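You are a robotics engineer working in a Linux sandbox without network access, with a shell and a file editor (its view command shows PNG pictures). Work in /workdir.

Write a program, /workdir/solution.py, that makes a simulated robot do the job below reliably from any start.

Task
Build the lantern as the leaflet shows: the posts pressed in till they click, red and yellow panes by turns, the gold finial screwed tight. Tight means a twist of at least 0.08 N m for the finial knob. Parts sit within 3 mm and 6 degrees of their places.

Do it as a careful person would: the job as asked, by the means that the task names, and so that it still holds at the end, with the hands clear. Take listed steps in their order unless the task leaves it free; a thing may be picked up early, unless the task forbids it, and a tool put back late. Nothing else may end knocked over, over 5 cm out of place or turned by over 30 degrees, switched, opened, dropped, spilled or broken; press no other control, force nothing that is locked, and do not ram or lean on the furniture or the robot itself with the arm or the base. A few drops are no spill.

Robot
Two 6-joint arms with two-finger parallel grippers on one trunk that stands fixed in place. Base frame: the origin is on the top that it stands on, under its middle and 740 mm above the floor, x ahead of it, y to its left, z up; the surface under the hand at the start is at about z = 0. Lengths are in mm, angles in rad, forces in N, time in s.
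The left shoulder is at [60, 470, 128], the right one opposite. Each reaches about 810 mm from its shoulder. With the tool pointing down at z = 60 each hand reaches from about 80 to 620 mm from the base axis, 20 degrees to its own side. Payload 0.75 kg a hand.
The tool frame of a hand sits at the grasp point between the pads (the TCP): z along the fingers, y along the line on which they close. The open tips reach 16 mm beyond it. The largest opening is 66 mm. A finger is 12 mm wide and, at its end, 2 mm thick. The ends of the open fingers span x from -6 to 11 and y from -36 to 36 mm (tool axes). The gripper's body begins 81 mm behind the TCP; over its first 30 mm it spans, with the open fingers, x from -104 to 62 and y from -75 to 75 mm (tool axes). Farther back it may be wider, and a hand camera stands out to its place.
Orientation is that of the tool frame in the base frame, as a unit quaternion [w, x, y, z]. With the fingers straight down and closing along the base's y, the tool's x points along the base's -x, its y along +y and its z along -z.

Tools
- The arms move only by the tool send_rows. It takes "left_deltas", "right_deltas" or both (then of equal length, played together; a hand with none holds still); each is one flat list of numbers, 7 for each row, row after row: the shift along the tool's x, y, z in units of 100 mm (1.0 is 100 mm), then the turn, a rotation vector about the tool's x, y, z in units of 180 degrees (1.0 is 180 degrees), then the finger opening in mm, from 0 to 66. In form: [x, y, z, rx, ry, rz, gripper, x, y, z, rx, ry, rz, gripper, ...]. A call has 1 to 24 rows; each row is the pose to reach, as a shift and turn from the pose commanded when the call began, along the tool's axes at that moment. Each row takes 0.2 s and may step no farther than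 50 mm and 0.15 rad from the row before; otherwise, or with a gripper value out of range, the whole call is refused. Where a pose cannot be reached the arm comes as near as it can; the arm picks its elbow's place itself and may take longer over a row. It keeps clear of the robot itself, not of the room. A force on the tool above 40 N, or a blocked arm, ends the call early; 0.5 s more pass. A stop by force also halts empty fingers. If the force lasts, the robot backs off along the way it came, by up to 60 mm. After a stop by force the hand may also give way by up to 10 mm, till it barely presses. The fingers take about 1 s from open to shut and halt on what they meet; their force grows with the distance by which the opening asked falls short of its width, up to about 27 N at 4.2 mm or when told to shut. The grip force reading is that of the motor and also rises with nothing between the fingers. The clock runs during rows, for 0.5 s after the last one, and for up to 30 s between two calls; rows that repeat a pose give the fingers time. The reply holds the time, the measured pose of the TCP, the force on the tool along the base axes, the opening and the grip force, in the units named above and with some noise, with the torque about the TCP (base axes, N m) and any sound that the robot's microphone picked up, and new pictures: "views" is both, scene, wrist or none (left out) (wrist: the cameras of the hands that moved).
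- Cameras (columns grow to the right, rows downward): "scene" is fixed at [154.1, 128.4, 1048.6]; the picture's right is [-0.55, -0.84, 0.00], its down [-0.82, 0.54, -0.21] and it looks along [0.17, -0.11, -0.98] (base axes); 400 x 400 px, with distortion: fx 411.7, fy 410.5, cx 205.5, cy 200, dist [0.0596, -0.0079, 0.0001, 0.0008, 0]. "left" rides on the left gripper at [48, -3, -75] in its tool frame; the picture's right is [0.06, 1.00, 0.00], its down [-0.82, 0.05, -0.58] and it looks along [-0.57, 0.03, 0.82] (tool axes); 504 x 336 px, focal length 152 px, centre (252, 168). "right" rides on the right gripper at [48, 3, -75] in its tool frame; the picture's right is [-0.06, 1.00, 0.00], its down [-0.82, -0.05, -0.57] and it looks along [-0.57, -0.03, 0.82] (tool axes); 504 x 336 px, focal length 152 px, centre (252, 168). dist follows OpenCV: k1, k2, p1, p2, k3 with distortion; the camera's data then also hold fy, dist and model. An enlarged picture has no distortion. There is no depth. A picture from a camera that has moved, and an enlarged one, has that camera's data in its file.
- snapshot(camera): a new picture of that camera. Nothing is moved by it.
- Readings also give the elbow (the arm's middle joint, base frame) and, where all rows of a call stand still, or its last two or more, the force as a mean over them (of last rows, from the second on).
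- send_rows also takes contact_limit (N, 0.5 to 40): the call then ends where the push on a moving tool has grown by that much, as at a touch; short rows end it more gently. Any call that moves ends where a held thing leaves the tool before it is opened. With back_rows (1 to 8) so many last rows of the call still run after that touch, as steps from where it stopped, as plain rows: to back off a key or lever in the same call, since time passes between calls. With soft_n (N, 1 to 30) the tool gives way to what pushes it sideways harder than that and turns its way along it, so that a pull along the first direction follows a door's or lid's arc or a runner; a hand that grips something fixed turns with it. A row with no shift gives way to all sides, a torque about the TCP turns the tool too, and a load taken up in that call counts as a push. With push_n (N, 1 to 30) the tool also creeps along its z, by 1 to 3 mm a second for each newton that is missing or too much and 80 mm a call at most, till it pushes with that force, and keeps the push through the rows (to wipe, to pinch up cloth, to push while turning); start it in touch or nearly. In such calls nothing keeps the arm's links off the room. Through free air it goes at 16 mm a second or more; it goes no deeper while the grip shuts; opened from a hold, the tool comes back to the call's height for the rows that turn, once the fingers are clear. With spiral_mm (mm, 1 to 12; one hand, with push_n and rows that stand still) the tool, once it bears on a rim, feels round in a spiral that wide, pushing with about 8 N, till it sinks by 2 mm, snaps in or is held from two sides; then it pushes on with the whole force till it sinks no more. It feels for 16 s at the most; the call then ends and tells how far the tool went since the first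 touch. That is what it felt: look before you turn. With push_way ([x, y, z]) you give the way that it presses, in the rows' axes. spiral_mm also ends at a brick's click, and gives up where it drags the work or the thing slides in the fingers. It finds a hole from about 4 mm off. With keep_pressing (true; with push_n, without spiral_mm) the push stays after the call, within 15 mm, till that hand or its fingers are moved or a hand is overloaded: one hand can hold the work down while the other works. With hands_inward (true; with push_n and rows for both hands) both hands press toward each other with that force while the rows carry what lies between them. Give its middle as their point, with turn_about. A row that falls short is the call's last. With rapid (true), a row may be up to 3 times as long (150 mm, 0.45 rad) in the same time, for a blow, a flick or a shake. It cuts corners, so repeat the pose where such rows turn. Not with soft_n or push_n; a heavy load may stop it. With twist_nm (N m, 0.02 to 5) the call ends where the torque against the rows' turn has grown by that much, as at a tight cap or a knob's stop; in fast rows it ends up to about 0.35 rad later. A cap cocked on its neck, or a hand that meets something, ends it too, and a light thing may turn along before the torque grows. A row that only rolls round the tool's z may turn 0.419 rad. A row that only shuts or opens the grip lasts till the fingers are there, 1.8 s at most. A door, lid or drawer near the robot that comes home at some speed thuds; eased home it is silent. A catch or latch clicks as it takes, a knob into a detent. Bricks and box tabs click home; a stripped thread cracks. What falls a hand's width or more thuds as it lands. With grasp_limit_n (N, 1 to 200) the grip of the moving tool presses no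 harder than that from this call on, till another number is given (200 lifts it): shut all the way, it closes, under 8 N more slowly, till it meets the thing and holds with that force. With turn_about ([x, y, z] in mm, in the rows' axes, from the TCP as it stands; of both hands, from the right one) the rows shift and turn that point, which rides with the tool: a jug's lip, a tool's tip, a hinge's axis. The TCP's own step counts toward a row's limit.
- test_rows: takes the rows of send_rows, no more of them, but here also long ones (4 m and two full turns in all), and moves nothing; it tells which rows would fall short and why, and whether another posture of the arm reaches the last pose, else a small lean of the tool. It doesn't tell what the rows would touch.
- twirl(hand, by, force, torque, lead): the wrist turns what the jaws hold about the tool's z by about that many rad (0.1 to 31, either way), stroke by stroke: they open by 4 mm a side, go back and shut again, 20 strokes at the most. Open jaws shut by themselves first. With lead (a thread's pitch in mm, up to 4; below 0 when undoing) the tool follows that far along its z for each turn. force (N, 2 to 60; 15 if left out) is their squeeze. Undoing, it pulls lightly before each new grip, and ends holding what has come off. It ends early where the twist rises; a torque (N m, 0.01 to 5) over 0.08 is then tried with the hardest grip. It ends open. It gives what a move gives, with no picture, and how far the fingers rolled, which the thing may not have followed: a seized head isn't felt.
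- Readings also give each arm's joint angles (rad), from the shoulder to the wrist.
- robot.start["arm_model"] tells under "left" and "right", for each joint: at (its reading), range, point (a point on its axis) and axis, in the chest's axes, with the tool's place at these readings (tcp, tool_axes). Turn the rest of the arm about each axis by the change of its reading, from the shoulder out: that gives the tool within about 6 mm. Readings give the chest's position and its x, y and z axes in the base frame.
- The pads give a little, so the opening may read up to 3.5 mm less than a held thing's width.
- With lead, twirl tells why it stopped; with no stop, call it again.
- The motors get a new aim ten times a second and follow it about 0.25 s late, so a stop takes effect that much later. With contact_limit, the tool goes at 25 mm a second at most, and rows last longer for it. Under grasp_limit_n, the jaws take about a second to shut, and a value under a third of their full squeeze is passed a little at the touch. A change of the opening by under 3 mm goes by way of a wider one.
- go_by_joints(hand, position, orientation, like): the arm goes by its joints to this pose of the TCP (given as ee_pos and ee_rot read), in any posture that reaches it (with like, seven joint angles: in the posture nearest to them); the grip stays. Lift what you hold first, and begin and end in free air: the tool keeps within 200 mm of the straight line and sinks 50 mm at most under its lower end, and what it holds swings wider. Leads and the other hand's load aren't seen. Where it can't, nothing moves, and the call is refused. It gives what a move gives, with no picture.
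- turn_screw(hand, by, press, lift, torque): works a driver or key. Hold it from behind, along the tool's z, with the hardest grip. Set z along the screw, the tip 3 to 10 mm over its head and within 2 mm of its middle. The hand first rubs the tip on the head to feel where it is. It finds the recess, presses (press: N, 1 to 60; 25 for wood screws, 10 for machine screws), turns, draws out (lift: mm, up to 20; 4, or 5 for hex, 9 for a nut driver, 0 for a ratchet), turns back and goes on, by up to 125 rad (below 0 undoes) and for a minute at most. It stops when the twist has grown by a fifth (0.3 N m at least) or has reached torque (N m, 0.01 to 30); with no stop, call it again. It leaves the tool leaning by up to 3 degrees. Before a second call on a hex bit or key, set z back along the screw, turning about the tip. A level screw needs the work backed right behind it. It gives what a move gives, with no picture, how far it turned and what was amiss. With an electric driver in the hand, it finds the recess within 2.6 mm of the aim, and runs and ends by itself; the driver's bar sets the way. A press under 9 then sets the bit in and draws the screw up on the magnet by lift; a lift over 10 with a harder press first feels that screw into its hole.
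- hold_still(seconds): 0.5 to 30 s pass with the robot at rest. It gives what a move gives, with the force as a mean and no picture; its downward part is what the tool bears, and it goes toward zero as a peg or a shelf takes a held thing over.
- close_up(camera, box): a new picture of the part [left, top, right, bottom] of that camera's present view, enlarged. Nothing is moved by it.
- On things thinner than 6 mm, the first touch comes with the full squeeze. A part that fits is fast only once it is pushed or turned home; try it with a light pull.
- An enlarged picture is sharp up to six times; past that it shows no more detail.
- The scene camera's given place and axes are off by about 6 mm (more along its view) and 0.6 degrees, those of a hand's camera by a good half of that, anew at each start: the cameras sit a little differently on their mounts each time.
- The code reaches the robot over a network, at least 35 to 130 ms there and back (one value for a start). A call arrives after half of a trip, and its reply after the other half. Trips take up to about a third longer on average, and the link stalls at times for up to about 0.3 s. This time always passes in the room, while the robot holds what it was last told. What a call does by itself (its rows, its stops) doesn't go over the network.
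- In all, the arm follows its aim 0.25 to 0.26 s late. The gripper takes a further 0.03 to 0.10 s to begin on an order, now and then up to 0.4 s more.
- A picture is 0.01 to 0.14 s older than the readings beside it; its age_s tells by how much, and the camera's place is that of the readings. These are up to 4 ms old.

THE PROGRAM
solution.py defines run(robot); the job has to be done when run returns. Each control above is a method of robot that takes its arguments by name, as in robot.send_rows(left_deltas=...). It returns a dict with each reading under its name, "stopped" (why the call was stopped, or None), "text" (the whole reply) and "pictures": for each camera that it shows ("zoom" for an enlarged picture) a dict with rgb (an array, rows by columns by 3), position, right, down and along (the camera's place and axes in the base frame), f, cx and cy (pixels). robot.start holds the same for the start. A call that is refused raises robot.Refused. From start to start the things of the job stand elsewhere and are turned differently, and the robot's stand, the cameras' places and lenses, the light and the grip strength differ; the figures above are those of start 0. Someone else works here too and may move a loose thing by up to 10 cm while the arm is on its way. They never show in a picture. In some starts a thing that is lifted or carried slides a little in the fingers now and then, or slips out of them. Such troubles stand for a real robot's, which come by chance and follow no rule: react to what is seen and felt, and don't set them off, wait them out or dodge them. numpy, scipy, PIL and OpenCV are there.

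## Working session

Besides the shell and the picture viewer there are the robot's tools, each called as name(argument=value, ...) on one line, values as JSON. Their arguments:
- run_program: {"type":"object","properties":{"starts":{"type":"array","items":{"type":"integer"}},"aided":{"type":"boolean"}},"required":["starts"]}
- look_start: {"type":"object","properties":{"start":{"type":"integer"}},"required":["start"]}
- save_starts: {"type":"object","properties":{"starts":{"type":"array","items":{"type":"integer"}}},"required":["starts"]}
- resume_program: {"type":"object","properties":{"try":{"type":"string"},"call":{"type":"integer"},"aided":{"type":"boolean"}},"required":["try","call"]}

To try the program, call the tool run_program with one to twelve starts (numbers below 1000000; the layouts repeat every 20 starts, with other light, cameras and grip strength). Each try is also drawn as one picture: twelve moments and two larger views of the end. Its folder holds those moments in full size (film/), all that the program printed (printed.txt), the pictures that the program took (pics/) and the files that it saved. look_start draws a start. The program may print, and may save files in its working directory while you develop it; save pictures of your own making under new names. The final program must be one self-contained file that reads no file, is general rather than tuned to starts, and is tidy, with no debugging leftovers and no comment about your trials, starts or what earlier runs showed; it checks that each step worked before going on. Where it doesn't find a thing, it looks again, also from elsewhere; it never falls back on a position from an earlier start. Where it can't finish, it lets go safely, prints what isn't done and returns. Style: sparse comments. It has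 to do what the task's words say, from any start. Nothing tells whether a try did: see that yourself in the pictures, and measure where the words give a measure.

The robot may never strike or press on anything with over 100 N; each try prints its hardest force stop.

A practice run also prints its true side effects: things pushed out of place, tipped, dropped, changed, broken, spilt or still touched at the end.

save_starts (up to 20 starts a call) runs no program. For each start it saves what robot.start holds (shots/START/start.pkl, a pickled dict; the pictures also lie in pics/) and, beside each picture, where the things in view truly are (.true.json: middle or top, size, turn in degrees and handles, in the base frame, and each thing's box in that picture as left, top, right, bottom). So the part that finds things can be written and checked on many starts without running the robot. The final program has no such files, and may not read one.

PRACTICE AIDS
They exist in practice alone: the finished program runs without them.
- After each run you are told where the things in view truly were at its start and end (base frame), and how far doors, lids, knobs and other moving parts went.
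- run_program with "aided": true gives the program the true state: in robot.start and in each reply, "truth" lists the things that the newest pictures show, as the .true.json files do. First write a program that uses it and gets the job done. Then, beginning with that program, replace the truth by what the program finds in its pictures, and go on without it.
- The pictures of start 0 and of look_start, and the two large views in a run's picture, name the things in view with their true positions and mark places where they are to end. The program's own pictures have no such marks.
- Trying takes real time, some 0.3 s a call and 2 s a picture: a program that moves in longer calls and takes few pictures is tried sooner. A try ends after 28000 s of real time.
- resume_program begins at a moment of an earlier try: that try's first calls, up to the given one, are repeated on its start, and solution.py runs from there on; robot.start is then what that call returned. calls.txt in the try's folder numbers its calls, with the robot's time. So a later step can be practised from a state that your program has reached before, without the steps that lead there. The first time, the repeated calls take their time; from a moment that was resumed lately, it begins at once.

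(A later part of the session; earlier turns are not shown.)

```bash
cd /workdir/dev; cat parts/40_room* parts/50_spot* parts/60_job*
```

```text
# ---------------------------------------------------------------- free ways

FIXTURES = [(0, 0, 3000, -100, 0), (0, 0, 45, 0, 1000), (60, 470, 115, 0, 210), (60, -470, 115, 0, 210)]


def hand_balls(gap):
    """Spheres (x, y, z, radius) that outline the hand."""
    finger = np.vstack([np.linspace(a, b, 10) for a, b in zip(FINGER[:4], FINGER[4:])])
    finger = np.c_[finger + (0, gap / 2, 0), np.zeros(len(finger))]
    rail = [(x, y, -93, 14) for x in (-18, 0, 18) for y in np.linspace(-62, 62, 7)]
    cameras = [(48, y, -80, 16) for y in (-10, 10)] + [(x, 0, -115, 32) for x in (-75, -40, 30)]
    return np.vstack([finger, finger * (1, -1, 1, 1), rail, cameras,
                      [(0, 0, z, 42) for z in (-140, -170, -200)]])


class Room:
    """Distances from an arm, and what it holds, to the things around it."""

    def __init__(self, arm, solids, gap, loaded=False):
        self.arm, self.solids, self.balls = arm, solids, hand_balls(gap)
        if loaded:
            balls = arm.load.kind.balls
            self.balls = np.vstack([self.balls, np.c_[apply(arm.hold, balls[:, :3]), balls[:, 3]]])

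    def lowest(self, tool):
        return (tool[..., 2, :3] @ self.balls[:, :3].T - self.balls[:, 3]).min(-1) + tool[..., 2, 3]

    def clearance(self, tool):
        """The least distance for each of these tool poses."""
        P = self.balls[:, :3] @ tool[..., :3, :3].swapaxes(-1, -2) + tool[..., None, :3, 3]
        points = P.reshape(-1, 3)
        x, y, r, low, high = self.solids.T
        near = ((x + r > points[:, 0].min() - 70) & (x - r < points[:, 0].max() + 70)
                & (y + r > points[:, 1].min() - 70) & (y - r < points[:, 1].max() + 70))
        x, y, r, low, high = self.solids[near].T
        aside = np.hypot(P[..., :1] - x, P[..., 1:2] - y) - r
        above = np.maximum(P[..., 2:] - high, low - P[..., 2:])
        away = np.where((aside > 0) & (above > 0), np.hypot(aside, above), np.maximum(aside, above))
        return (away.min(-1) - self.balls[:, 3]).min(-1)

    def way(self, goal, floor):
        """Corners of a free joint path from here to the goal, over `floor` but for its ends."""
        for margin, widening in ((16, 0.2), (10, 0.1), (5, 0.02)):
            corners = self.search(goal, floor, margin, widening)
            if corners:
                return corners
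        raise Trouble(f"no free way for the {self.arm.hand} arm")

    def search(self, goal, floor, margin, widening):
        """A lazy roadmap; near its ends the path may be as tight as they are."""
        arm, rng = self.arm, np.random.default_rng(margin)
        nodes = [arm.q, goal]
        ends = arm.tool(np.array(nodes))
        end_room, end_low = self.clearance(ends), self.lowest(ends)
        known = {}
        for q, T, low in zip(nodes[:], ends, end_low):
            if low < floor:
                shifts = [UP * (floor + 8 - low)] + [polar(90, yaw_of(T) + k * np.pi / 4, (floor - low) * 0.8)
                                                     for k in range(8)]
                near = [arm.reach(pose(shift) @ T, q) for shift in shifts if self.clearance(pose(shift) @ T) > 5]
                nodes += [q for q in near if q is not None]

        def free(a, b):
            reach = abs(b - a) @ (600, 550, 400, 300, 330, 150)
            tool = arm.tool(np.linspace(a, b, int(reach / 14) + 2))
            off = tool[:, None, :3, 3] - ends[:, :3, 3]
            least = np.minimum((end_low - 4 + 2.5 * widening * norm(off[..., :2])).min(1), floor)
            need = np.minimum((end_room - 1.5 + widening * norm(off)).min(1), margin)
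            return (self.lowest(tool) >= least).all() and all(
                (self.clearance(tool[i:i + 12]) >= need[i:i + 12]).all() for i in range(0, len(tool), 12))

        for _ in range(5):
            probes = apply_all(arm.tool(np.array(nodes)), [(0, 0, 100), (0, 80, -100), (0, -80, -100)])
            length = norm(probes[:, None] - probes).mean(-1) + 40
            for (i, j), ok in known.items():
                if not ok:
                    length[i, j] = length[j, i] = 0
            while True:
                before = dijkstra(length, indices=1, return_predecessors=True)[1]
                if before[0] < 0:
                    break
                route = [0]
                while route[-1] != 1:
                    route.append(before[route[-1]])
                for i, j in zip(route, route[1:]):
                    if (i, j) not in known:
                        known[i, j] = known[j, i] = free(nodes[i], nodes[j])
                    if not known[i, j]:
                        length[i, j] = length[j, i] = 0
                        break
                else:
                    return [nodes[i] for i in route]
            for _ in range(24):
                share = np.clip(rng.uniform(-0.6, 1.6), 0, 1)
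                q = arm.q + (goal - arm.q) * share
                T = arm.tool(q)
                rise = rng.uniform(0, 190)
                T[:3, 3] += UP * rise - polar(rng.uniform(0, 1.3) ** 2 * rise, arm.heading(T[:3, 3]))
                T[:2, 3] += rng.normal(0, 30, 2) * (rng.random() < 0.6)
                q = arm.reach(T, q)
                if q is not None and self.clearance(T) > min(margin, end_room.min() + 4):
                    nodes.append(q)
        return None


def apply_all(T, P):
    return np.asarray(P, float) @ T[:, :3, :3].swapaxes(1, 2) + T[:, None, :3, 3]


# ---------------------------------------------------------------- spotting

def spot_base(view, around, reach):
    """The best guess at the base, from the dark hexagon of its slots."""
    pitch = 1.5
    g = np.arange(-reach - 85, reach + 85, pitch)
    grid = around + np.stack([*np.meshgrid(g, g), np.zeros((len(g), len(g)))], -1)
    image = view.sample(np.log(view.rgb[..., 0].astype(np.float32) + 20), view.pixels(grid), 4.5)
    image = cv2.morphologyEx(image, cv2.MORPH_BLACKHAT, np.ones((9, 9), np.uint8))
    image = cv2.GaussianBlur(np.minimum(image, 0.6), (0, 0), 1.2)
    found = []
    for scale in (0.94, 1, 1.06):
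        for yaw in np.arange(0, SIXTH, 3 * DEG):
            mask = np.zeros((111, 111), np.float32)
            corners = apply(flat(55, 55, 0, yaw), hexagon(HOLE_RING * scale / pitch))[:, :2]
            cv2.polylines(mask, [corners.round().astype(np.int32)], True, 1, 3)
            match = cv2.matchTemplate(image, cv2.GaussianBlur(mask, (0, 0), 1.2), cv2.TM_CCOEFF_NORMED)
            _, score, _, (i, j) = cv2.minMaxLoc(match)
            found.append((score, scale, yaw, i, j))
    _, scale, yaw, i, j = max(found)
    eye = view.T[:3, 3]
    return flat(*(eye + (grid[j + 55, i + 55] - eye) / scale), yaw)


def ramp(x, zero, one):
    return np.clip((x - zero) / (one - zero), 0, 1)


def log_colours(view):
    return np.log(cv2.GaussianBlur(view.rgb.astype(np.float32), (0, 0), 0.8) + 12)


def tints(view):
    """How much each pixel looks like each material, judged against the table's colour."""
    colours = log_colours(view) - view.table
    light = colours[..., 1]
    red, yellow = colours[..., 0] - light, light - colours[..., 2]
    return {"brown": ramp(red, 0.05, 0.15) * ramp(red, 0.75, 0.55) * ramp(light, -0.3, -0.7) * ramp(yellow, 0.45, 0.3),
            "red": ramp(red, 0.4, 0.65),
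            "yellow": ramp(yellow, 0.36, 0.55) * ramp(red, 0.6, 0.4),
            "cream": ramp(np.hypot(red - 0.07, yellow - 0.145), 0.065, 0.035) * ramp(light, -0.9, -0.6),
            "table": ramp(np.hypot(red, yellow), 0.05, 0.025) * ramp(light, -1.3, -0.9)}


def table_grid(low, high, pitch):
    x, y = np.meshgrid(*(np.arange(a, b, pitch) for a, b in zip(low[:2], high[:2])))
    return np.stack([x, y, 0 * x], -1)


class Survey:
    """Several views of a stretch of the table, in which parts are found by colour and shape."""

    def __init__(self, views, low, high):
        self.views, self.low, self.high = views, low, high
        self.tints = [tints(view) for view in views]

    def discount(self, things):
        self.views = [view.without(things) for view in self.views]

    def seen(self, P, tint):
        """For each view: whether it shows these points, and how much they have the tint."""
        uvs = [view.pixels(P) for view in self.views]
        return (np.array([view.sample(255 - view.covered, uv) == 255 for view, uv in zip(self.views, uvs)]),
                np.array([view.sample(maps[tint], uv) for view, maps, uv in zip(self.views, self.tints, uvs)]))

    def layer(self, P, tint):
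        shown, values = self.seen(P, tint)
        weights = shown / (1 + (norm(P - [[[view.T[:3, 3]]] for view in self.views]) / 450) ** 4)
        return ((weights * values).sum(0) / (weights.sum(0) + 0.1)).astype(np.float32)

    def find(self, group, span):
        """The score and the pose, turned by up to `span`, at which these things show best."""
        marks = {}
        for thing in group:
            inside, around = (apply(thing.T, points) for points in thing.kind.marks)
            sets = [(thing.tint, inside, 1), (thing.tint, around, -1)]
            if thing.kind in (CANDLE, FINIAL):
                sets = [(thing.tint, inside, 0.7), (thing.tint, around, -0.7), ("table", around * (1, 1, 0), 0.3)]
            for tint, points, weight in sets:
                for x, y, z in points:
                    marks.setdefault((tint, 5 * round(z / 5)), []).append((x, y, weight / len(points) / len(group)))
        marks = {key: np.array(mark) for key, mark in marks.items()}
        turns = np.arange(-span, span + 1e-6, 7.5 * DEG)
        T = self.match(marks, self.low, self.high, 5.0, turns)[1]
        margin = 15 + max(norm(mark[:, :2]).max() for mark in marks.values())
        turns = yaw_of(T) + np.arange(-6, 6.1, 1.5) * DEG * (span > 0)
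        return self.match(marks, T[:3, 3] - margin, T[:3, 3] + margin, 1.5, np.unique(turns))

    def match(self, marks, low, high, pitch, turns):
        grid = table_grid(low, high, pitch)
        layers = {(tint, z): self.layer(grid + UP * z, tint) for tint, z in marks}
        half = int(max(norm(mark[:, :2]).max() for mark in marks.values()) / pitch) + 1
        found = []
        for turn in turns:
            score = 0
            for key, mark in marks.items():
                cells = (apply(flat(0, 0, 0, turn), mark)[:, :2] / pitch).round().astype(int) + half
                kernel = np.zeros((2 * half + 1,) * 2, np.float32)
                np.add.at(kernel, (cells[:, 1], cells[:, 0]), mark[:, 2])
                score = score + cv2.filter2D(layers[key], -1, kernel, borderType=cv2.BORDER_CONSTANT)
            _, top, _, (i, j) = cv2.minMaxLoc(cv2.GaussianBlur(score, (0, 0), 2.2 / pitch))
            found.append((top, flat(*grid[j, i], turn)))
        return max(found, key=lambda match: match[0])

    def clutter(self, known, pitch=16.0):
        """Upright cylinders over all that is neither bare table nor among the known ones."""
        grid = table_grid(self.low, self.high, pitch)
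        solid = (norm(grid[..., None, :2] - known[:, :2]) > known[:, 2] + 25).all(-1)
        heights = np.zeros(solid.shape)
        for z in range(0, 240, 20):
            shown, table = self.seen(grid + UP * z, "table")
            solid &= shown.any(0) & ((shown * table).max(0) < 0.7)
            if z == 0:
                solid = binary_opening(solid, np.ones((2, 2)))
            heights[solid] = z + 25
        cells = grid[heights > 0]
        return np.c_[cells[:, :2], np.full(len(cells), 0.8 * pitch), cells[:, 2], heights[heights > 0]]


# ---------------------------------------------------------------- the job

ERROR_SPREAD = np.array([0.01, 0.01, 0.01, 0.05, 0.05, 0.05, 1.2, 0.6, 2, 0.01, 0.01, 0.01, 2, 2, 3])
TABLE_CORNERS = np.array([-50.0, -580.0]), np.array([780.0, 540.0])
LOOKOUTS = [(330, 110, 290, 0, 20), (440, 250, 270, -35, 5), (330, 340, 290, -10, 20),
            (170, 250, 290, 0, 0), (230, 150, 290, 40, 0)]
LEAST_SCORE = {PANE: 0.25, POST: 0.3, ROOF: 0.45, FRAME: 0.4, CANDLE: 0.45, FINIAL: 0.55}
TIGHT = 0.18
PECKS = [(0, 0)] + ring_of(1.0, 6) + ring_of(2.0, 10)


class Seat:
    """Where a part goes: a pose on the part that carries it, or on the table.

    sort: whether the part just rests there, clicks in, or is set on a stud
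    aside: how far out along the seat's x the part comes in from
    """

    def __init__(self, carrier, T, sort="rest", aside=0.0):
        self.carrier, self.local, self.sort, self.aside = carrier, T, sort, aside

    @property
    def T(self):
        return self.carrier.T @ self.local if self.carrier else self.local

    def approach(self, kind):
        return self.T[:3, 0] * self.aside + UP * (kind.entry + 20)


class Job:
    def __init__(self, robot):
        self.arms = [Arm(robot, hand) for hand in ("left", "right")]
        self.things, self.decoys = [], []
        self.clutter = np.zeros((0, 5))
        self.base = self.busy = None
        self.floor = 175.0

    def all(self, kind, placed=False):
        return [thing for thing in self.things if thing.kind is kind and thing.placed == placed]

    # ------------------------------------------------------------ moving

    def solids(self, without=None):
        return np.vstack([FIXTURES, self.clutter] + [t.solids() for t in self.things if t is not without])

    def room(self, arm, gap=None):
        return Room(arm, self.solids(arm.load), arm.gap if gap is None else gap, arm.load is not None)

    def travel(self, arm, goal, grip=None):
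        if self.busy not in (None, arm):
            self.park(self.busy)
        self.busy = arm
        q = arm.reach(goal) if goal.ndim == 2 else goal
        if q is None:
            raise Trouble(f"out of the {arm.hand} arm's reach")
        room = self.room(arm, max(grip or 0, arm.gap))
        if room.clearance(arm.tool(q)) < 0:
            raise Trouble(f"no room for the {arm.hand} hand")
        arm.follow(arm.spaced(room.way(q, self.floor), 40), grip)
        arm.fix_aim()

    def travel_to_best(self, arm, tools, cost, grip=None):
        """Goes to the cheapest of these tool poses that is free and within reach."""
        cost = cost + arm.strain(tools)
        room = self.room(arm, max(grip or 0, arm.gap))
        for k in np.argsort(cost)[:np.isfinite(cost).sum()]:
            q = arm.reach(tools[k]) if room.clearance(tools[k]) > 16 else None
            if q is not None:
                return self.travel(arm, q, grip)
        raise Trouble(f"the {arm.hand} hand finds no place to go")

    def park(self, arm, grip=None):
        self.travel(arm, pointing((290, arm.side * 410, 290), -arm.side * 0.3), grip)
        self.busy = None

    def overlook(self, arm, middle, height, turn=0.0):
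        """Goes to where the camera has a good view of this point."""
        views = np.array([(lean, aside) for lean in range(0, 50, 10) for aside in range(-60, 61, 30)]) * DEG
        tools = [pointing(middle, arm.heading(middle) + aside, lean) for lean, aside in views]
        tools = np.array([T @ pose((8, 0, (height - middle[2]) / T[2, 2])) for T in tools])
        self.travel_to_best(arm, tools, 2 * views[:, 0] ** 2 + 2 * (views[:, 1] - turn) ** 2, FULL_OPEN)

    def rise(self, arm, by):
        """Straight up, as far as the arm reaches."""
        for share in (1, 0.7, 0.4):
            T = raised(arm.tool(), by * share)
            if arm.reach(T, arm.q) is not None:
                return arm.glide(T, 10)

    # ------------------------------------------------------------ calibrating

    def find_fingers(self, arm):
        """Sees where the camera sits against the fingers."""
        starts = [pose((x, y, z)) for x in (-5, 0, 5) for y in (-4, 0, 4) for z in (-8, 0, 8)]
        for x, y in ((290, 410), (250, 150), (180, 300), (330, 250)):
            self.travel(arm, pointing((x, arm.side * y, 290), -arm.side * 0.3), 44)
            view = arm.look(apply(arm.tool(), [(0, y, z) for y in (-42, 42) for z in (-5, 30)]))
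            view.T, view.covered = arm.mount, 0 * view.covered
            edges = finger_edges(arm.gap)
            fit = best_fit([(view, lambda eye: edges)], np.eye(4), (6, 6, 8, 1e-4, 1e-4, 1e-4), 4, starts)
            if fit.share > 0.7:
                arm.lens = inv(fit.T) @ arm.mount
                arm.error[6:9] = gap_between(arm.mount, arm.lens)[:3]
                return
        raise Trouble(f"cannot make out the {arm.hand} fingers")

    def sight_base(self, view, around, reach):
        fit = best_fit([(view, base_edges)], spot_base(view, around, reach), (20, 20, 20, 0.1, 0.1, 0.1), 7)
        return fit if fit.share > 0.7 and fit.seen > 150 else None

    def find_base(self, arm):
        for x, y in ((300, -40), (400, -40), (200, -40), (300, -170), (300, 100)):
            middle = np.array([x, y, BASE_TOP])
            self.overlook(arm, middle + (30, 0, 0), 260)
            fit = self.sight_base(arm.look(middle + hexagon(200)), middle, 140)
            if fit:
                return np.r_[fit.T[:2, 3], BASE_TOP]
        raise Trouble("the base is not to be seen")

    def study_base(self, arm, middle):
        """Sights the base from many sides, to calibrate the arm and to learn the table's colour."""
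        sightings, colours = [], []
        for turn, lean, aside in ((0, 0, 0), (85, 0, 0), (30, 22, 30), (0, 40, 0), (-30, 22, -30),
                                  (-85, 0, 0), (-140, -12, 0), (10, 15, 0)):
            heading = arm.heading(middle)
            for more in (0, 8, 16, 24):
                T = pointing(middle, heading + turn * arm.side * DEG, lean * DEG)
                T[:3, :3] = rot(polar(-more * DEG, heading + np.pi / 2)) @ T[:3, :3]
                q = arm.reach(T @ pose((8, aside, (215 - middle[2]) / T[2, 2])))
                if q is not None:
                    break
            else:
                continue
            self.travel(arm, q, FULL_OPEN)
            view = arm.look(Thing(BASE, pose(middle)).points(15))
            fit = self.sight_base(view, middle, 60)
            if fit:
                sightings.append((view, inv(view.T) @ fit.T))
                ring = apply(fit.T, rings(115, 40, -BASE_TOP))
                colours += list(view.sample(log_colours(view), view.pixels(ring)[None])[0][view.shows(ring)])
        if len(sightings) < 4:
            raise Trouble(f"the {arm.hand} camera does not see the base")
        arm.table = np.median(colours, 0)
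        self.calibrate(arm, sightings)

    def calibrate(self, arm, sightings):
        """Fits the joints' offsets and the camera's mount so that all sightings of the base agree."""
        mean = np.r_[np.zeros(6), gap_between(arm.mount, arm.lens)[:3], np.zeros(6)]
        known = self.base is not None
        start = self.base.T if known else sightings[0][0].T @ sightings[0][1]
        start = np.array([*start[:2, 3], yaw_of(start)])

        def misses(x):
            error, (bx, by, yaw) = mean + x[:15] * ERROR_SPREAD, start + x[15:] * (not known)
            out = [x[:15], x[15:] * 1e-3]
            for view, seen in sightings:
                T = arm.camera(view.q, error) @ seen
                T = T @ flat(0, 0, 0, -SIXTH * round((yaw_of(T) - yaw) / SIXTH))
                out.append(gap_between(flat(bx, by, BASE_TOP, yaw), T) / (0.3, 0.3, 0.5, 0.003, 0.003, 0.002))
            return np.concatenate(out)

        x = least_squares(misses, np.zeros(18), loss="soft_l1", f_scale=2).x
        arm.error = mean + x[:15] * ERROR_SPREAD
        arm.lens[:3, :3] = arm.mount[:3, :3] @ rot(arm.error[9:12])
        if not known:
            bx, by, yaw = start + x[15:]
            self.base = Thing(BASE, flat(bx, by, BASE_TOP, yaw))
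            self.things.append(self.base)

    # ------------------------------------------------------------ finding the parts

    def look_around(self, arm, shift=(0, 0, 0)):
        views = []
        for x, y, z, heading, lean in LOOKOUTS:
            T = pointing(np.add((x, arm.side * y, z), shift), arm.side * heading * DEG, lean * DEG)
            if arm.reach(T) is not None and self.room(arm, FULL_OPEN).clearance(T) > 10:
                self.travel(arm, T, FULL_OPEN)
                views.append(arm.look())
        return views

    def get_ready(self):
        for arm in self.arms:
            self.park(arm, 44)
        views, middle = [], None
        for arm in self.arms[::-1]:
            self.find_fingers(arm)
            middle = self.find_base(arm) if middle is None else middle
            self.study_base(arm, middle)
            views += self.look_around(arm)
        for shift in ((60, 0, -20), (-40, -50, 0), None):
            missing = self.take_stock(views)
            if missing is None:
                self.floor = 80.0
                return
            if shift is None:
                raise Trouble(f"the {missing.name} is not to be seen")
            views += [view for arm in self.arms for view in self.look_around(arm, shift)]

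    def take_stock(self, views):
        """Finds all parts and obstacles in these views; gives the kind that it misses, if any."""
        survey, found = Survey(views, *TABLE_CORNERS), [self.base]
        survey.discount(found)
        panes = [Thing(PANE, flat(x, y, PANE.rest), tint) for x in (-44, 0, 44)
                 for y, tint in ((40, "red"), (-40, "yellow"))]
        posts = [Thing(POST, flat(x, y, POST.rest)) for x in (-26, 26) for y in (-52, 0, 52)]
        for group, stand, span in ((panes, [Thing(RACK)], 180), (posts, [Thing(HOLDER)], 90),
                                   ([Thing(ROOF)], [], 30), ([Thing(FRAME)], [], 30),
                                   ([Thing(CANDLE)], [], 0), ([Thing(FINIAL)], [], 0)):
            score, T = survey.find(group, span * DEG)
            if score < LEAST_SCORE[group[0].kind]:
                return group[0].kind
            for thing in group + stand:
                thing.T = T @ thing.T
            survey.discount(group + stand)
            found += group + stand
        self.things = found
        self.clutter = survey.clutter(np.vstack([FIXTURES[1:]] + [thing.solids() for thing in found]))
        return None

    def search_for(self, arm, thing):
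        """Looks for a part that is not where it was: nearby first, then all over."""
        kind, middle = thing.kind, thing.T[:3, 3] * (1, 1, 0)
        group = self.all(kind) if kind in (POST, PANE) else [thing]
        stand = self.all({POST: HOLDER, PANE: RACK}.get(kind))
        layout = [Thing(kind, pose(-middle) @ t.T, t.tint) for t in group]
        views = []
        for wide in (False, True):
            if wide:
                views += [view for each in self.arms for view in self.look_around(each)]
            for turn in () if wide else (-50, 0, 50):
                self.overlook(arm, middle, 260, turn * DEG)
                views.append(arm.look())
            survey = Survey(views, *(TABLE_CORNERS if wide else (middle - 230, middle + 230)))
            survey.discount([t for t in self.things + self.decoys if t not in group + stand])
            score, T = survey.find(layout, 30 * DEG * (kind not in (CANDLE, FINIAL)))
            if score > LEAST_SCORE[kind]:
                for t in group + stand:
                    t.T = T @ pose(-middle) @ t.T
                return
        raise Trouble(f"the {kind.name} is not to be seen")
```

```bash
cd /workdir/dev; cat parts/70_handle* parts/80_build*; for f in harness.py logger.py tools.py x14.py dbg.py ed.py truth.py; do echo "#### $f"; cat $f; done
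```

```text
    # ------------------------------------------------------------ looking at a part

    def clear_of(self, view, thing):
        """The view with all that stands before the thing marked as covered."""
        def in_the_way(other):
            nearer = norm(other.T[:2, 3] - view.T[:2, 3]) < norm(thing.T[:2, 3] - view.T[:2, 3])
            higher = other.T[2, 3] + other.kind.height > thing.T[2, 3] + 15
            return other is not thing and higher and (nearer or thing.kind.height < 20)

        return view.without(filter(in_the_way, self.things))

    def sight(self, arm, thing, reach):
        """A fit of a part that stands within `reach` of where it was."""
        view = self.clear_of(arm.look(thing.points(reach + 6)), thing)
        away = thing.T[:3, 3] - view.T[:3, 3]
        shifts = [pose(polar(d * reach, np.arctan2(away[1], away[0]))) for d in (-1, -0.5, 0, 0.5, 1)]
        doubt = np.array([reach, reach, 1.5, 0.005, 0.005, reach / 60 if thing.kind.folds < 12 else 1e-3])
        starts = [shift @ thing.T for shift in shifts]
        if thing.kind is PANE:
            doubt[3:5] = 0.01, 0.04
            starts = [T @ step((0, 0, 0, 0, a * reach / 3 * DEG, 0)) for T in starts[::2] for a in range(-2, 3)]
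        elif thing.kind.folds == 6:
            starts = [T @ flat(0, 0, 0, a * reach * DEG) for T in starts[::2] for a in (-1, 0, 1)]
        return best_fit([(view, thing.edges)], thing.T, doubt, reach, starts)

    def sight_lantern(self, arm, reach):
        """A fit of the base, helped by the tops of the posts that stand in it."""
        posts = self.all(POST, True)
        view = arm.look(np.vstack([thing.points(reach + 6) for thing in [self.base, *posts]]))
        sights = [(self.clear_of(view, self.base), base_edges)]
        if posts:
            crown = crown_edges([inv(self.base.T) @ post.T for post in posts])
            sights.append((view.without([arm.load] if arm.load else []), crown))
        starts = [self.base.T @ pose(shift) for shift in ring_of(reach, 6, 0)] if reach > 3 else []
        return best_fit(sights, self.base.T, (reach, reach, 0.8, 0.004, 0.004, reach / 150), max(reach, 2.5), starts)

    def sight_carrier(self, arm, carrier, reach):
        """Where the base or a built-in part is, as seen from here; None if it is not seen well."""
        fit = self.sight_lantern(arm, reach) if carrier is self.base else self.sight(arm, carrier, reach)
        return fit.T if fit.share > 0.45 and fit.good > 35 else None

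    def check_carrier(self, arm, carrier):
        """Looks where the part that is to carry the next one stands."""
        for turn in (0, 45, -45):
            self.overlook(arm, carrier.T[:3, 3], max(235, carrier.T[2, 3] + carrier.kind.height + 90), turn * DEG)
            T = self.sight_carrier(arm, carrier, 5)
            if T is not None:
                return self.move_carrier(carrier, T)
        raise Trouble(f"the {carrier.kind.name} is not where it was")

    def move_carrier(self, carrier, T):
        change = flat(*T[:2, 3], carrier.T[2, 3], yaw_of(T)) @ inv(carrier.T)
        for thing in self.things:
            if thing is carrier or (thing.placed and carrier is self.base):
                thing.T = change @ thing.T

    def measure_hold(self, arm, fresh):
        """Sees how the part sits in the fingers; a known hold gives way only to a clearly better fit."""
        thing = arm.load
        thing.T = arm.held()
        view = self.clear_of(arm.look(thing.points(10)), thing)
        pads = view.tool @ pose(PADS)
        lever = carried(inv(thing.T) @ pads) * (3, 0.7, 3, 0.012, 0.05, 0.012)
        starts = [pads @ step((0, 0, slide, 0, a * DEG, 0)) @ inv(pads) @ thing.T
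                  for slide, a in ((0, -3), (0, -1.5), (0, 1.5), (0, 3), (4, 0))]
        fit = best_fit([(view, thing.edges)], thing.T, lever @ lever.T, 3, starts)
        if not fresh:
            same = best_fit([(view, thing.edges)], thing.T, lever @ lever.T / 900, 1)
            if fit.good < 1.15 * same.good + 4 or fit.share < 0.5:
                return
        arm.hold = inv(view.tool) @ fit.T

    def show_against_table(self, arm, toward):
        """Carries the load to where the camera sees it against bare table."""
        here = raised(arm.tool(), self.floor + 10 - self.room(arm).lowest(arm.tool()))
        spots = table_grid(toward - 300, toward + 300, 25).reshape(-1, 3) + UP * here[2, 3]
        turns = [wrap(arm.heading(spot) - arm.heading(here[:3, 3])) for spot in spots]
        tools = np.array([pose(spot, rot(UP * turn) @ here[:3, :3]) for spot, turn in zip(spots, turns)])
        eyes = apply_all(tools, [arm.lens[:3, 3]])
        rays = apply_all(tools, apply(arm.hold, np.outer((0, 0.4, 0.7), UP * arm.load.kind.height))) - eyes
        behind = (eyes - rays * eyes[..., 2:] / rays[..., 2:])[..., None, :2]
        solids = self.solids(arm.load)[1:]
        bare = (norm(behind - solids[:, :2]) - solids[:, 2]).min((1, 2))
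        detour = norm(spots - here[:3, 3]) + norm(spots - toward)
        self.travel_to_best(arm, tools, np.maximum(45 - bare, 0) / 6 + detour / 100)

    # ------------------------------------------------------------ picking

    def best_turn(self, arm, room, T, turns, grip, approach):
        """Of the part's like poses T @ turn, the one that suits the arm best, and its cost."""
        tools = np.array([pose(approach * share) @ T @ turns @ grip for share in (0, 0.5, 1)])
        cost = arm.strain(tools).mean(0)
        open_ = np.isfinite(cost)
        if open_.any():
            clear = room.clearance(tools[:, open_]).min(0)
            cost[open_] += np.where(clear > 1, np.maximum(12 - clear, 0) ** 2 / 30, np.inf)
        for k in np.argsort(cost)[:3]:
            if np.isfinite(cost[k]) and all(arm.reach(tool) is not None for tool in tools[::2, k]):
                return T @ turns[k], cost[k]
        return T, np.inf

    def plan(self, things, seat):
        """The cheapest way to bring one of these things to the seat: cost, arm, thing, its pose, grip."""
        kind, best = things[0].kind, (np.inf, None, None, None, None)
        for arm in self.arms:
            for thing in sorted(things, key=lambda t: norm(t.T[:3, 3] - arm.shoulder))[:2]:
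                taking, putting = (Room(arm, self.solids(thing), gap) for gap in (kind.opening, kind.width + 12))
                for grip, cost in kind.grips:
                    if cost < best[0]:
                        T, more = self.best_turn(arm, taking, thing.T, kind.turns, grip, UP * (kind.brink + 20))
                        cost += more
                    if cost < best[0]:
                        cost += self.best_turn(arm, putting, seat.T, kind.turns, grip, 1.3 * seat.approach(kind))[1]
                    if cost < best[0]:
                        best = cost, arm, thing, T, grip
        return best

    def take(self, arm, thing, grip):
        """Goes down on the part, looking at it on the way, and grips it; False if it is not there."""
        kind = thing.kind
        self.travel(arm, raised(thing.T @ grip, kind.brink + 20), kind.opening)
        for reach, height in ((6, kind.brink), (2.5, 0)):
            fit = self.sight(arm, thing, reach)
            if fit.share < 0.5 or fit.good < 15:
                return False
            thing.T = fit.T
            path = arm.line(raised(thing.T @ grip, height), 10)
            arm.follow(path, **({} if height else {"contact_limit": 25}))
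        arm.settle(path[-1], PADS, 0.9, 4)
        arm.set_grip(0, grasp_limit_n=200)
        if not arm.grips(kind):
            return False
        arm.load, arm.hold, thing.sunk = thing, inv(arm.tool()) @ thing.T, -np.inf
        thing.T = flat(*thing.T[:3, 3], yaw_of(thing.T))
        thing.seat = thing.seat or Seat(None, thing.T)
        return True

    def fetch(self, things, seat):
        """Grips one of these like parts, so that it can be put into the seat; gives the arm."""
        for attempt in range(6):
            _, arm, thing, T, grip = self.plan(things, seat)
            if arm is None:
                raise Trouble(f"no arm can bring the {things[0].kind.name} to its place")
            thing.T = T
            try:
                if self.take(arm, thing, grip):
                    return arm
            except Trouble:
                arm.fix_aim()
            arm.set_grip(thing.kind.opening)
            self.rise(arm, 50)
            if attempt == 2 and thing.kind in (CANDLE, FINIAL):
                self.decoys.append(Thing(thing.kind, thing.T))
            self.search_for(arm, thing)
        raise Trouble(f"cannot get hold of the {things[0].kind.name}")

    # ------------------------------------------------------------ putting in

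    def draw_out(self, arm, seat, P):
        """Takes the load from its pose P in the seat to where the seat is approached from."""
        approach = seat.approach(arm.load.kind)
        arm.glide(raised(P, approach[2]) @ inv(arm.hold), 7)
        if seat.aside:
            arm.glide(pose(approach) @ P @ inv(arm.hold), 5)

    def line_up(self, arm, seat):
        """Brings the load over the seat, and gives its pose in the seat as seen from there."""
        kind, approach = arm.load.kind, seat.approach(arm.load.kind)
        room = Room(arm, self.solids(arm.load), kind.width + 12)
        P, cost = self.best_turn(arm, room, seat.T, kind.turns, inv(arm.hold), approach)
        if not np.isfinite(cost):
            raise Trouble(f"the {kind.name} does not reach its place as it is held")
        self.travel(arm, pose(approach) @ P @ inv(arm.hold))
        self.measure_hold(arm, False)
        if seat.carrier and kind not in (FRAME, ROOF):
            T = self.sight_carrier(arm, seat.carrier, 2)
            if T is None:
                raise Trouble(f"the {seat.carrier.kind.name} is not where it was")
            P = T @ inv(seat.carrier.T) @ P
            self.move_carrier(seat.carrier, T)
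        if seat.aside:
            arm.glide(raised(P, kind.entry + 8) @ inv(arm.hold), 4)
        return P

    def peck(self, arm, touch):
        """Hovers just over the pose of first touch, then dips by the shoulder; tells how far it sank."""
        q = arm.line(touch @ inv(arm.hold), 50)[-1]
        rise = np.eye(6)[1] / arm.jacobian(q, touch[:3, 3])[2, 1]
        arm.glide(arm.tool(q + 5 * rise), 4)
        arm.settle(q + (arm.held()[2, 3] - touch[2, 3]) * rise, arm.hold[:3, 3], 0.6, 3)
        dip = (arm.held()[2, 3] - touch[2, 3] + 6) * rise
        arm.follow([arm.q - dip * k / 3 for k in (1, 2, 3)])
        return touch[2, 3] - arm.held()[2, 3]

    def feel_in(self, arm, seat, P, offsets):
        """Pecks about P till the load sinks in; gives the pose at which it did, or None."""
        touch = raised(P, arm.load.kind.entry)
        enough = self.peck(arm, pose(4 * arm.tool()[:3, 1]) @ touch) + 2 if seat.sort == "stud" else 3
        for x, y in offsets:
            if self.peck(arm, pose((x, y, 0)) @ touch) > enough:
                return pose((x / 2, y / 2, 0)) @ P
        return None

    def press_home(self, arm, seat, P):
        """Presses the load down to P; tells whether it got there."""
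        for force in {"click": (1, 4, 9, 15), "rest": (1, 3), "stud": (0.5,)}[seat.sort]:
            arm.press(P @ inv(arm.hold), arm.hold[:3, 3], force)
            short = arm.held()[2, 3] - P[2, 3]
            home = "snap" in arm.heard if seat.sort == "click" else short < 1.8 or seat.sort == "stud"
            if home:
                break
        arm.relax()
        return short > -3.5 and (home or short < 1)

    def fit_in(self, arm, seat):
        """Puts the load into the seat and lets go of it."""
        thing = arm.load
        for attempt, offsets in enumerate((PECKS[:7], PECKS, PECKS)):
            if attempt or thing.kind in (PANE, FINIAL):
                self.show_against_table(arm, seat.T[:3, 3])
            self.measure_hold(arm, True)
            P, arm.heard = self.line_up(arm, seat), ""
            found = self.feel_in(arm, seat, P, offsets)
            if found is not None and self.press_home(arm, seat, found):
                return self.let_go(arm, seat, P)
            self.draw_out(arm, seat, P)
        raise Trouble(f"the {thing.kind.name} does not go into its place")

    def let_go(self, arm, seat, P):
        thing, arm.load = arm.load, None
        turn = max(thing.kind.turns, key=lambda turn: np.trace((inv(seat.T @ turn) @ P)[:3, :3]))
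        thing.T, thing.seat = seat.T @ turn, seat if seat.carrier else None
        thing.sunk = thing.kind.entry if thing.kind is PANE else -np.inf
        arm.set_grip(thing.kind.width + 14)
        self.rise(arm, thing.kind.brink + 5)

    def install(self, things, seat):
        """Takes one of these like parts, puts it into the seat, and gives it."""
        for attempt in range(4):
            if attempt or things[0].kind in (FRAME, ROOF, FINIAL):
                self.check_carrier(self.plan(things, seat)[1] or self.nearest_arm(seat.T), seat.carrier)
            arm = self.fetch(things, seat)
            thing = arm.load
            try:
                self.draw_out(arm, thing.seat, thing.T)
                self.fit_in(arm, seat)
                thing.placed = True
                return thing
            except Trouble:
                self.recover(arm, thing)
        raise Trouble(f"the {things[0].kind.name} does not go into its place")

    def recover(self, arm, thing):
        """Puts the load back where it came from, or looks for it if it is lost."""
        arm.fix_aim()
        if arm.load:
            arm.set_grip(0)
            if arm.grips(thing.kind):
                self.rise(arm, 25)
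                return self.fit_in(arm, thing.seat)
        arm.load = thing.seat = None
        arm.set_grip(thing.kind.opening)
        self.rise(arm, 50)
        self.search_for(arm, thing)

    def nearest_arm(self, T):
        return min(self.arms, key=lambda arm: norm(T[:3, 3] - arm.shoulder))

    # ------------------------------------------------------------ the steps

    def is_taken(self, seat):
        return any(thing.placed and norm((thing.T - seat.T)[:3, 3]) < 8 for thing in self.things)

    def put_candle(self):
        if self.all(CANDLE):
            self.install(self.all(CANDLE), Seat(self.base, pose(-12 * UP)))

    def put_posts(self):
        arm = self.nearest_arm(self.all(HOLDER)[0].T)
        seats = [Seat(self.base, raised(hole_place(k), -11), "click") for k in range(6)]
        for seat in sorted(seats, key=lambda seat: -norm(seat.T[:3, 3] - arm.shoulder)):
            if not self.is_taken(seat):
                self.install(self.all(POST), seat)

    def put_panes(self):
        arm = self.nearest_arm(self.all(RACK)[0].T)
        seats = [Seat(self.base, raised(slot_place(k), -12), aside=30) for k in range(6)]
        far = np.argmax([norm(seat.T[:3, 3] - arm.shoulder) for seat in seats])
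        for k, seat in enumerate(seats[far:] + seats[:far]):
            if self.is_taken(seat):
                continue
            panes = [pane for pane in self.all(PANE) if pane.tint == ("red", "yellow")[k % 2]]
            if self.plan(panes, seat)[0] > 5:
                panes = self.pass_on(panes, seat, [s for s in seats if s is not seat and not self.is_taken(s)])
            self.install(panes, seat)

    def pass_on(self, panes, seat, free):
        """Stands a pane in a slot from which the other arm can bring it to the seat, if that is easier."""
        costs = [self.plan(panes, via)[0] + self.plan([Thing(PANE, via.T)], seat)[0] for via in free]
        if min(costs, default=np.inf) >= self.plan(panes, seat)[0]:
            return panes
        pane = self.install(panes, free[np.argmin(costs)])
        pane.placed = False
        return [pane]

    def put_frame(self):
        if self.all(FRAME):
            self.install(self.all(FRAME), Seat(self.base, pose(122 * UP), "click"))

    def put_roof(self):
        if self.all(ROOF):
            self.install(self.all(ROOF), Seat(self.all(FRAME, True)[0], pose(5 * UP)))

    def put_finial(self):
        seat = Seat(self.all(ROOF, True)[0], pose(60 * UP), "stud")
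        for _ in range(3):
            finial = self.install(self.all(FINIAL), seat) if self.all(FINIAL) else self.all(FINIAL, True)[0]
            if self.screw_tight(self.nearest_arm(seat.T), seat):
                return
            finial.T, finial.placed = raised(seat.T, 6), False
        raise Trouble("the finial does not get tight")

    def screw_tight(self, arm, seat):
        """Turns the finial down in long strokes of the wrist; a light grip slips where it seats."""
        middle = seat.T[:3, 3] + 22 * UP
        for lean in np.arange(0, 12) * DEG:
            upright = pointing(middle, arm.heading(middle), lean) @ pose(-10 * UP)
            if np.isfinite(arm.strain(upright)):
                break
        behind = upright @ pose((45, 0, -10))
        self.travel(arm, behind, 44)
        arm.glide(upright, 8)
        unrolled, tight = arm.q[5], False
        for _ in range(12):
            arm.roll(-2.6 - arm.q[5])
            arm.fix_aim()
            q = arm.line(upright @ flat(0, 0, 0, arm.q[5] - unrolled), 50)[-1]
            arm.follow([q])
            arm.settle(q, 10 * UP, 0.7, 3)
            arm.set_grip(0, grasp_limit_n=7)
            seated = arm.roll(4.8, 0.26, twist_nm=0.08)[0]
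            arm.set_grip(0, grasp_limit_n=200)
            there = arm.grips(FINIAL)
            tight = there and self.tighten(arm, 12 if seated else 2)
            arm.set_grip(42)
            if tight or not there:
                break
        arm.roll(unrolled - arm.q[5])
        arm.fix_aim()
        arm.glide(behind, 8)
        return tight

    def tighten(self, arm, steps):
        """Turns on in small steps till the twist is well over what is asked; False if it does not rise."""
        twists = [0.0]
        while steps > 0 and len(twists) < 25:
            steps -= twists[-1] < 0.11
            twists.append(arm.roll(0.03 if twists[-1] < 0.11 else 0.012)[1])
            if min(twists[-2:]) > TIGHT:
                return True
            steps += steps == 0 and twists[-1] >= 0.11
        return False

    def build(self):
        if not self.all(HOLDER):
            self.get_ready()
        for put in (self.put_candle, self.put_posts, self.put_panes, self.put_frame, self.put_roof, self.put_finial):
            put()

    def withdraw(self):
        for arm in sorted(self.arms, key=lambda arm: arm is not self.busy):
            self.park(arm)
#### harness.py


import sys, pickle, time, traceback, os, glob
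sys.path.insert(0,'/workdir/dev')
from logger import Proxy
import tools
cv2.setNumThreads(1)
np.set_printoptions(suppress=True,linewidth=200,precision=2)
K6=np.array([1,1,1,57.3,57.3,57.3])
class H:
    R=None
def say(*a): H.R.say(*a)
def begin(robot,resume=None):
    R=H.R=Proxy(robot); tools.slim(globals())
    if resume is None: return Job(R)
    job,n=tools.restore(globals(),resume,R); R.offset=n
    for a in job.arms: a.take_in(robot.start)
    return job
def checkpoint(job,name): tools.store(job,name,H.R.calls()); say('checkpoint',name)
def after(cls,name):
    def deco(f):
        old=getattr(cls,name)
        def new(*a,**k):
            r=old(*a,**k); f(r,*a,**k); return r
        setattr(cls,name,new)
    return deco
def note_fit(name,view,shape,guess,fit,*more):
    H.R.note('fit',name,view,moved(fit.T,shape(apply(inv(fit.T),view.T[:3,3]))),guess,fit.T,fit.share,fit.seen,*more)
def guarded(body,resume=None):
    def run(robot):
        job=begin(robot,resume)
        try: body(job)
        except Exception:
            say(traceback.format_exc()); print(traceback.format_exc().splitlines()[-1]); checkpoint(job,'fail')
        finally: H.R.save()
    return run
#### logger.py
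import pickle, time, numpy as np, cv2, tools
class Proxy:
    def __init__(s,robot):
        s._r=robot; s.start=robot.start; s.Refused=robot.Refused; s.t0=time.time(); s.offset=0; s.n=0; s.last=robot.start
        s._log=open('log.pkl','wb'); s._notes=open('notes.pkl','wb'); s._trace=open('trace.txt','w'); s._put('start',{},robot.start)
    def _put(s,n,k,r):
        pickle.dump((n,k,{a:b for a,b in r.items() if a!='pictures'}),s._log); s._log.flush()
    def __getattr__(s,n):
        f=getattr(s._r,n)
        def g(**k):
            s.n+=1
            r=f(**k); s._put(n,k,r)
            if 'time' in r: s.last=r
            if r.get('heard') or r.get('stopped'): s.say('   <%s>'%n,r.get('heard') or '',(r.get('stopped') or '')[:150])
            return r
        return g
    def calls(s): return s.n+s.offset
    def say(s,*a): print('[%d %.0fs]'%(s.calls(),s.last.get('time',0)),*a,file=s._trace,flush=True)
    def note(s,*a): tools.dump((s.calls(),)+a,s._notes); s._notes.flush()
    def save(s): s.say('real time',round(time.time()-s.t0),'cpu',round(time.process_time()))
#### tools.py
import pickle, types, numpy as np, copy, cv2
NAMES=('Job','Arm','Thing','View','Fit','Sight','Seat','Survey','Lantern')
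def dump(o,f):
    class P(pickle.Pickler):
        def persistent_id(s,x):
            n=type(x).__name__
            if n=='Proxy': return ('robot',)
            if n=='Kind': return ('kind',x.name)
            if isinstance(x,(type,types.FunctionType)) and x.__name__ in NAMES: return ('name',x.__name__)
    P(f).dump(o)
def undump(G,f,R=None):
    class U(pickle.Unpickler):
        def persistent_load(s,p):
            if p[0]=='robot': return R
            if p[0]=='kind': return [v for v in G.values() if type(v).__name__=='Kind' and v.name==p[1]][0]
            return G[p[1]]
    return U(f).load()
def stream(G,path):
    f=open(path,'rb')
    while True:
        try: yield undump(G,f)
        except EOFError: return
def store(job,name,n):
    with open(f'cp_{name}.pkl','wb') as f: dump((job,n),f)
def restore(G,path,R): return undump(G,open(path,'rb'),R)
def slim(G):
    View=G['View']
    def get(s):
        d={k:(v if k!='arm' else getattr(v,'hand',v)) for k,v in s.__dict__.items() if k not in('light','tints')}
        for k in('rgb','covered'): d[k]=cv2.imencode('.png',d[k],[cv2.IMWRITE_PNG_COMPRESSION,1])[1].tobytes()
        return d
    def put(s,d):
        for k in('rgb','covered'):
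            if isinstance(d[k],bytes): d[k]=cv2.imdecode(np.frombuffer(d[k],np.uint8),-1)
        s.__dict__.update(d)
        if 'light' not in vars(View): s.light=(s.rgb.astype(np.float32)/255)**2.2
    View.__getstate__=get; View.__setstate__=put
#### x14.py
@after(Job,'sight_base')
def _(fit,job,view,around,reach):
    H.R.note('sight',view,around,reach,fit and fit.T); say('sight',fit and (fit.T[:3,3],round(fit.share,2),fit.seen))
def body(job):
    for a in job.arms:
        job.park(a,44); job.find_fingers(a); say(a.hand,gap_between(a.mount,a.lens)*K6); a.set_grip(66)
    middle=job.find_base(job.right)
    for a in job.arms[::-1]:
        job.study_base(a,middle); say(a.hand,a.error*np.r_[[57.3]*6,K6,1,1,1],job.base.T[:3,3],yaw_of(job.base.T)/DEG)
        s=a.side
        for k,(x,y,z,h,l) in enumerate(((330,110,290,0,20),(440,250,270,-35,5),(330,340,290,-10,20),(170,250,290,0,0),(230,150,290,40,0))):
            try: job.travel(a,pointing((x,s*y,z),s*h*DEG,l*DEG))
            except Trouble as e: say(k,e); continue
            for box in ([0,0,504,336],[0,10,252,178],[252,10,504,178]):
                p=(a.robot.close_up(camera=a.hand,box=box)['pictures']['zoom'] if box[1] else a.robot.snapshot(camera=a.hand)['pictures'][a.hand])
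                a.sharpen(a.mount[:3,3],p['position']); v=View(p,a.camera(a.q)); v.q,v.arm,v.tool=a.q,a,a.tool()
                for side in (1,-1): v.cover(apply(v.tool,(FINGER+(0,a.gap/2,0))*(1,side,1)))
                H.R.note('survey',a.hand,k,box,v)
        job.park(a)
    H.R.note('scene',job.left.robot.snapshot(camera='scene')['pictures']['scene'])
    checkpoint(job,'cal')
run=guarded(body)
#### dbg.py
from mont import *
from lib import *
np.set_printoptions(suppress=True,linewidth=170,precision=2)
K6=np.array([1,1,1,57.3,57.3,57.3])
class Fake:
    def __init__(s,st): s.start=st
def bright(i): return (255*(i/255.)**.6).astype(np.uint8)
def draw(v,items,sc=1):
    im=bright(v.rgb); im[v.covered>0]=im[v.covered>0]//2+np.array([0,0,70],np.uint8)
    im=cv2.resize(im,None,fx=sc,fy=sc,interpolation=cv2.INTER_CUBIC)
    for shape,T in items:
        E=moved(T,shape(apply(inv(T),v.T[:3,3]))); sh=v.shows(E[:,:3]); E=E[sh]
        if not len(E): continue
        uv=v.pixels(E[:,:3]); t,n,st=v.find_edges(E,2.5); ok=(st>.02)&(norm(t-uv)<1.2)
        for u,o in zip(uv,ok): cv2.circle(im,tuple(((u+.5)*sc*16-8).astype(int)),14,(0,255,0) if o else (255,0,255),-1,8,4)
    return im
def refine(items,shape,g,sig,reaches=(8,5,3,2.5,2.5),psig=(5,5,1,.02,.02,.2)):
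    """items: list of (views,T); shape(g,eye); returns g and poses"""
    g=np.array(g,float); n=len(g); x=np.zeros(n+6*len(items)); sig=np.array(sig,float); psig=np.array(psig,float)
    def un(x): return g+x[:n]*sig,[T@step(x[n+6*i:n+6*i+6]*psig) for i,(V,T) in enumerate(items)]
    for reach in reaches:
        gg,Ts=un(x); M=[]
        for i,(V,_) in enumerate(items):
            for v in V:
                eye=apply(inv(Ts[i]),v.T[:3,3]); E=moved(Ts[i],shape(gg,eye)); M.append((i,v,eye,v.shows(E[:,:3]))+v.find_edges(E,reach))
        def f(x):
            gg,Ts=un(x)
            return np.concatenate([((v.pixels(apply(Ts[i],shape(gg,eye)[:,:3]))-t)*nn).sum(1)*sh*np.clip(st/.04-.25,0,1) for i,v,eye,sh,t,nn,st in M]+[x*.5])
        o=least_squares(f,x,loss='cauchy',f_scale=reach/4,max_nfev=8); x=o.x
    return un(x)
def seg(a,b,out,rise,n=6):
    a,b=np.array(a,float),np.array(b,float); t=(b-a)/norm(b-a); u=np.linspace(.08,.92,n)[:,None]
    return np.c_[a+(b-a)*u,np.tile(np.r_[t,out,rise],(n,1))]
def fl(eye,low,high,rise,n=6):
    toward=np.arctan2(eye[1],eye[0]); slope=(high[0]-low[0])/(high[1]-low[1])
    spread=np.arccos(np.clip((low[0]+slope*(eye[2]-low[1]))/norm(eye[:2]),-1,1))
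    return np.vstack([seg(polar(low[0],a,low[1]),polar(high[0],a,high[1]),polar(1,a),rise,n) for a in(toward-spread,toward+spread)])
def ol(c,rise,n=6):
    c=np.array(c,float); m=c.mean(0); return np.vstack([seg(a,b,(a+b)/2-m,rise,n) for a,b in zip(c,np.roll(c,-1,0))])
import tools,glob,lib
tools.slim(vars(lib))
def rundir(run): return glob.glob(f'/workdir/runs/{run}'+('' if '_' in run else '*'))[0]
def notes(run): return tools.stream(vars(lib),rundir(run)+'/notes.pkl')
def calls(run): return list(tools.stream({},rundir(run)+'/log.pkl'))
def cp(run,name): return tools.restore(vars(lib),rundir(run)+f'/cp_{name}.pkl',None)[0]
def overlay(v,E,label='',sc=1):
    im=draw(v,[(lambda e:E,np.eye(4))] if E is not None else [],sc); cv2.putText(im,label,(3,14),0,.5,(255,255,0),1); return im
def fits(N,sel=lambda n:True):
    return [overlay(n[3],n[4],f'{n[0]} {n[2]} {n[7]:.2f} {n[8]}') for n in N if n[1]=='fit' and sel(n)]
def side(v,xy,z0,z1,w,sc=6,grid=10):
    xy=np.array(xy,float); n=np.r_[xy-v.T[:2,3],0]; n/=norm(n); t=np.cross(n,UP)
    a=np.arange(-w,w,1/sc); z=np.arange(z1,z0,-1/sc); P=np.r_[xy,0]+a[None,:,None]*t+z[:,None,None]*UP
    im=bright(v.sample(v.rgb,v.pixels(P)))
    for k,zz in enumerate(z):
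        if abs(zz-grid*round(zz/grid))<.5/sc: im[k,::5]=(0,255,255); cv2.putText(im,str(int(round(zz))),(0,k),0,.4,(255,255,0))
    for k,aa in enumerate(a):
        if abs(aa-grid*round(aa/grid))<.5/sc: im[::5,k]=(0,255,255)
    return im
#### ed.py
def sub(p,a,b,n=1):
    p='/workdir/dev/parts/'+p; s=open(p).read(); assert a in s,(p,a); open(p,'w').write(s.replace(a,b,n))
def cut(p,a,b,new):
    p='/workdir/dev/parts/'+p; s=open(p).read(); i=s.index(a); j=s.index(b,i) if b else len(s); open(p,'w').write(s[:i]+new+s[j:])
#### truth.py
import json,glob
def truth(s):
    T={}
    for c in ('scene','left','right'):
        for t in json.load(open(f'/workdir/shots/{s}/pics/000_{c}.true.json'))['things']:
            T[(t['name'],tuple(t.get('centre',t.get('top'))))]=t
    return list(T.values())
if __name__=='__main__':
    import collections
    for s in range(20):
        by=collections.defaultdict(list)
        for t in truth(s): by[t['name']].append(t)
        print('---',s)
        for n,l in sorted(by.items()):
            print('  ',n,l[0]['size'],[(t['centre'][:2],t['yaw']) for t in l] if len(l)<2 else ([tuple(int(v) for v in t['centre'][:2]) for t in l],l[0]['yaw']))
```

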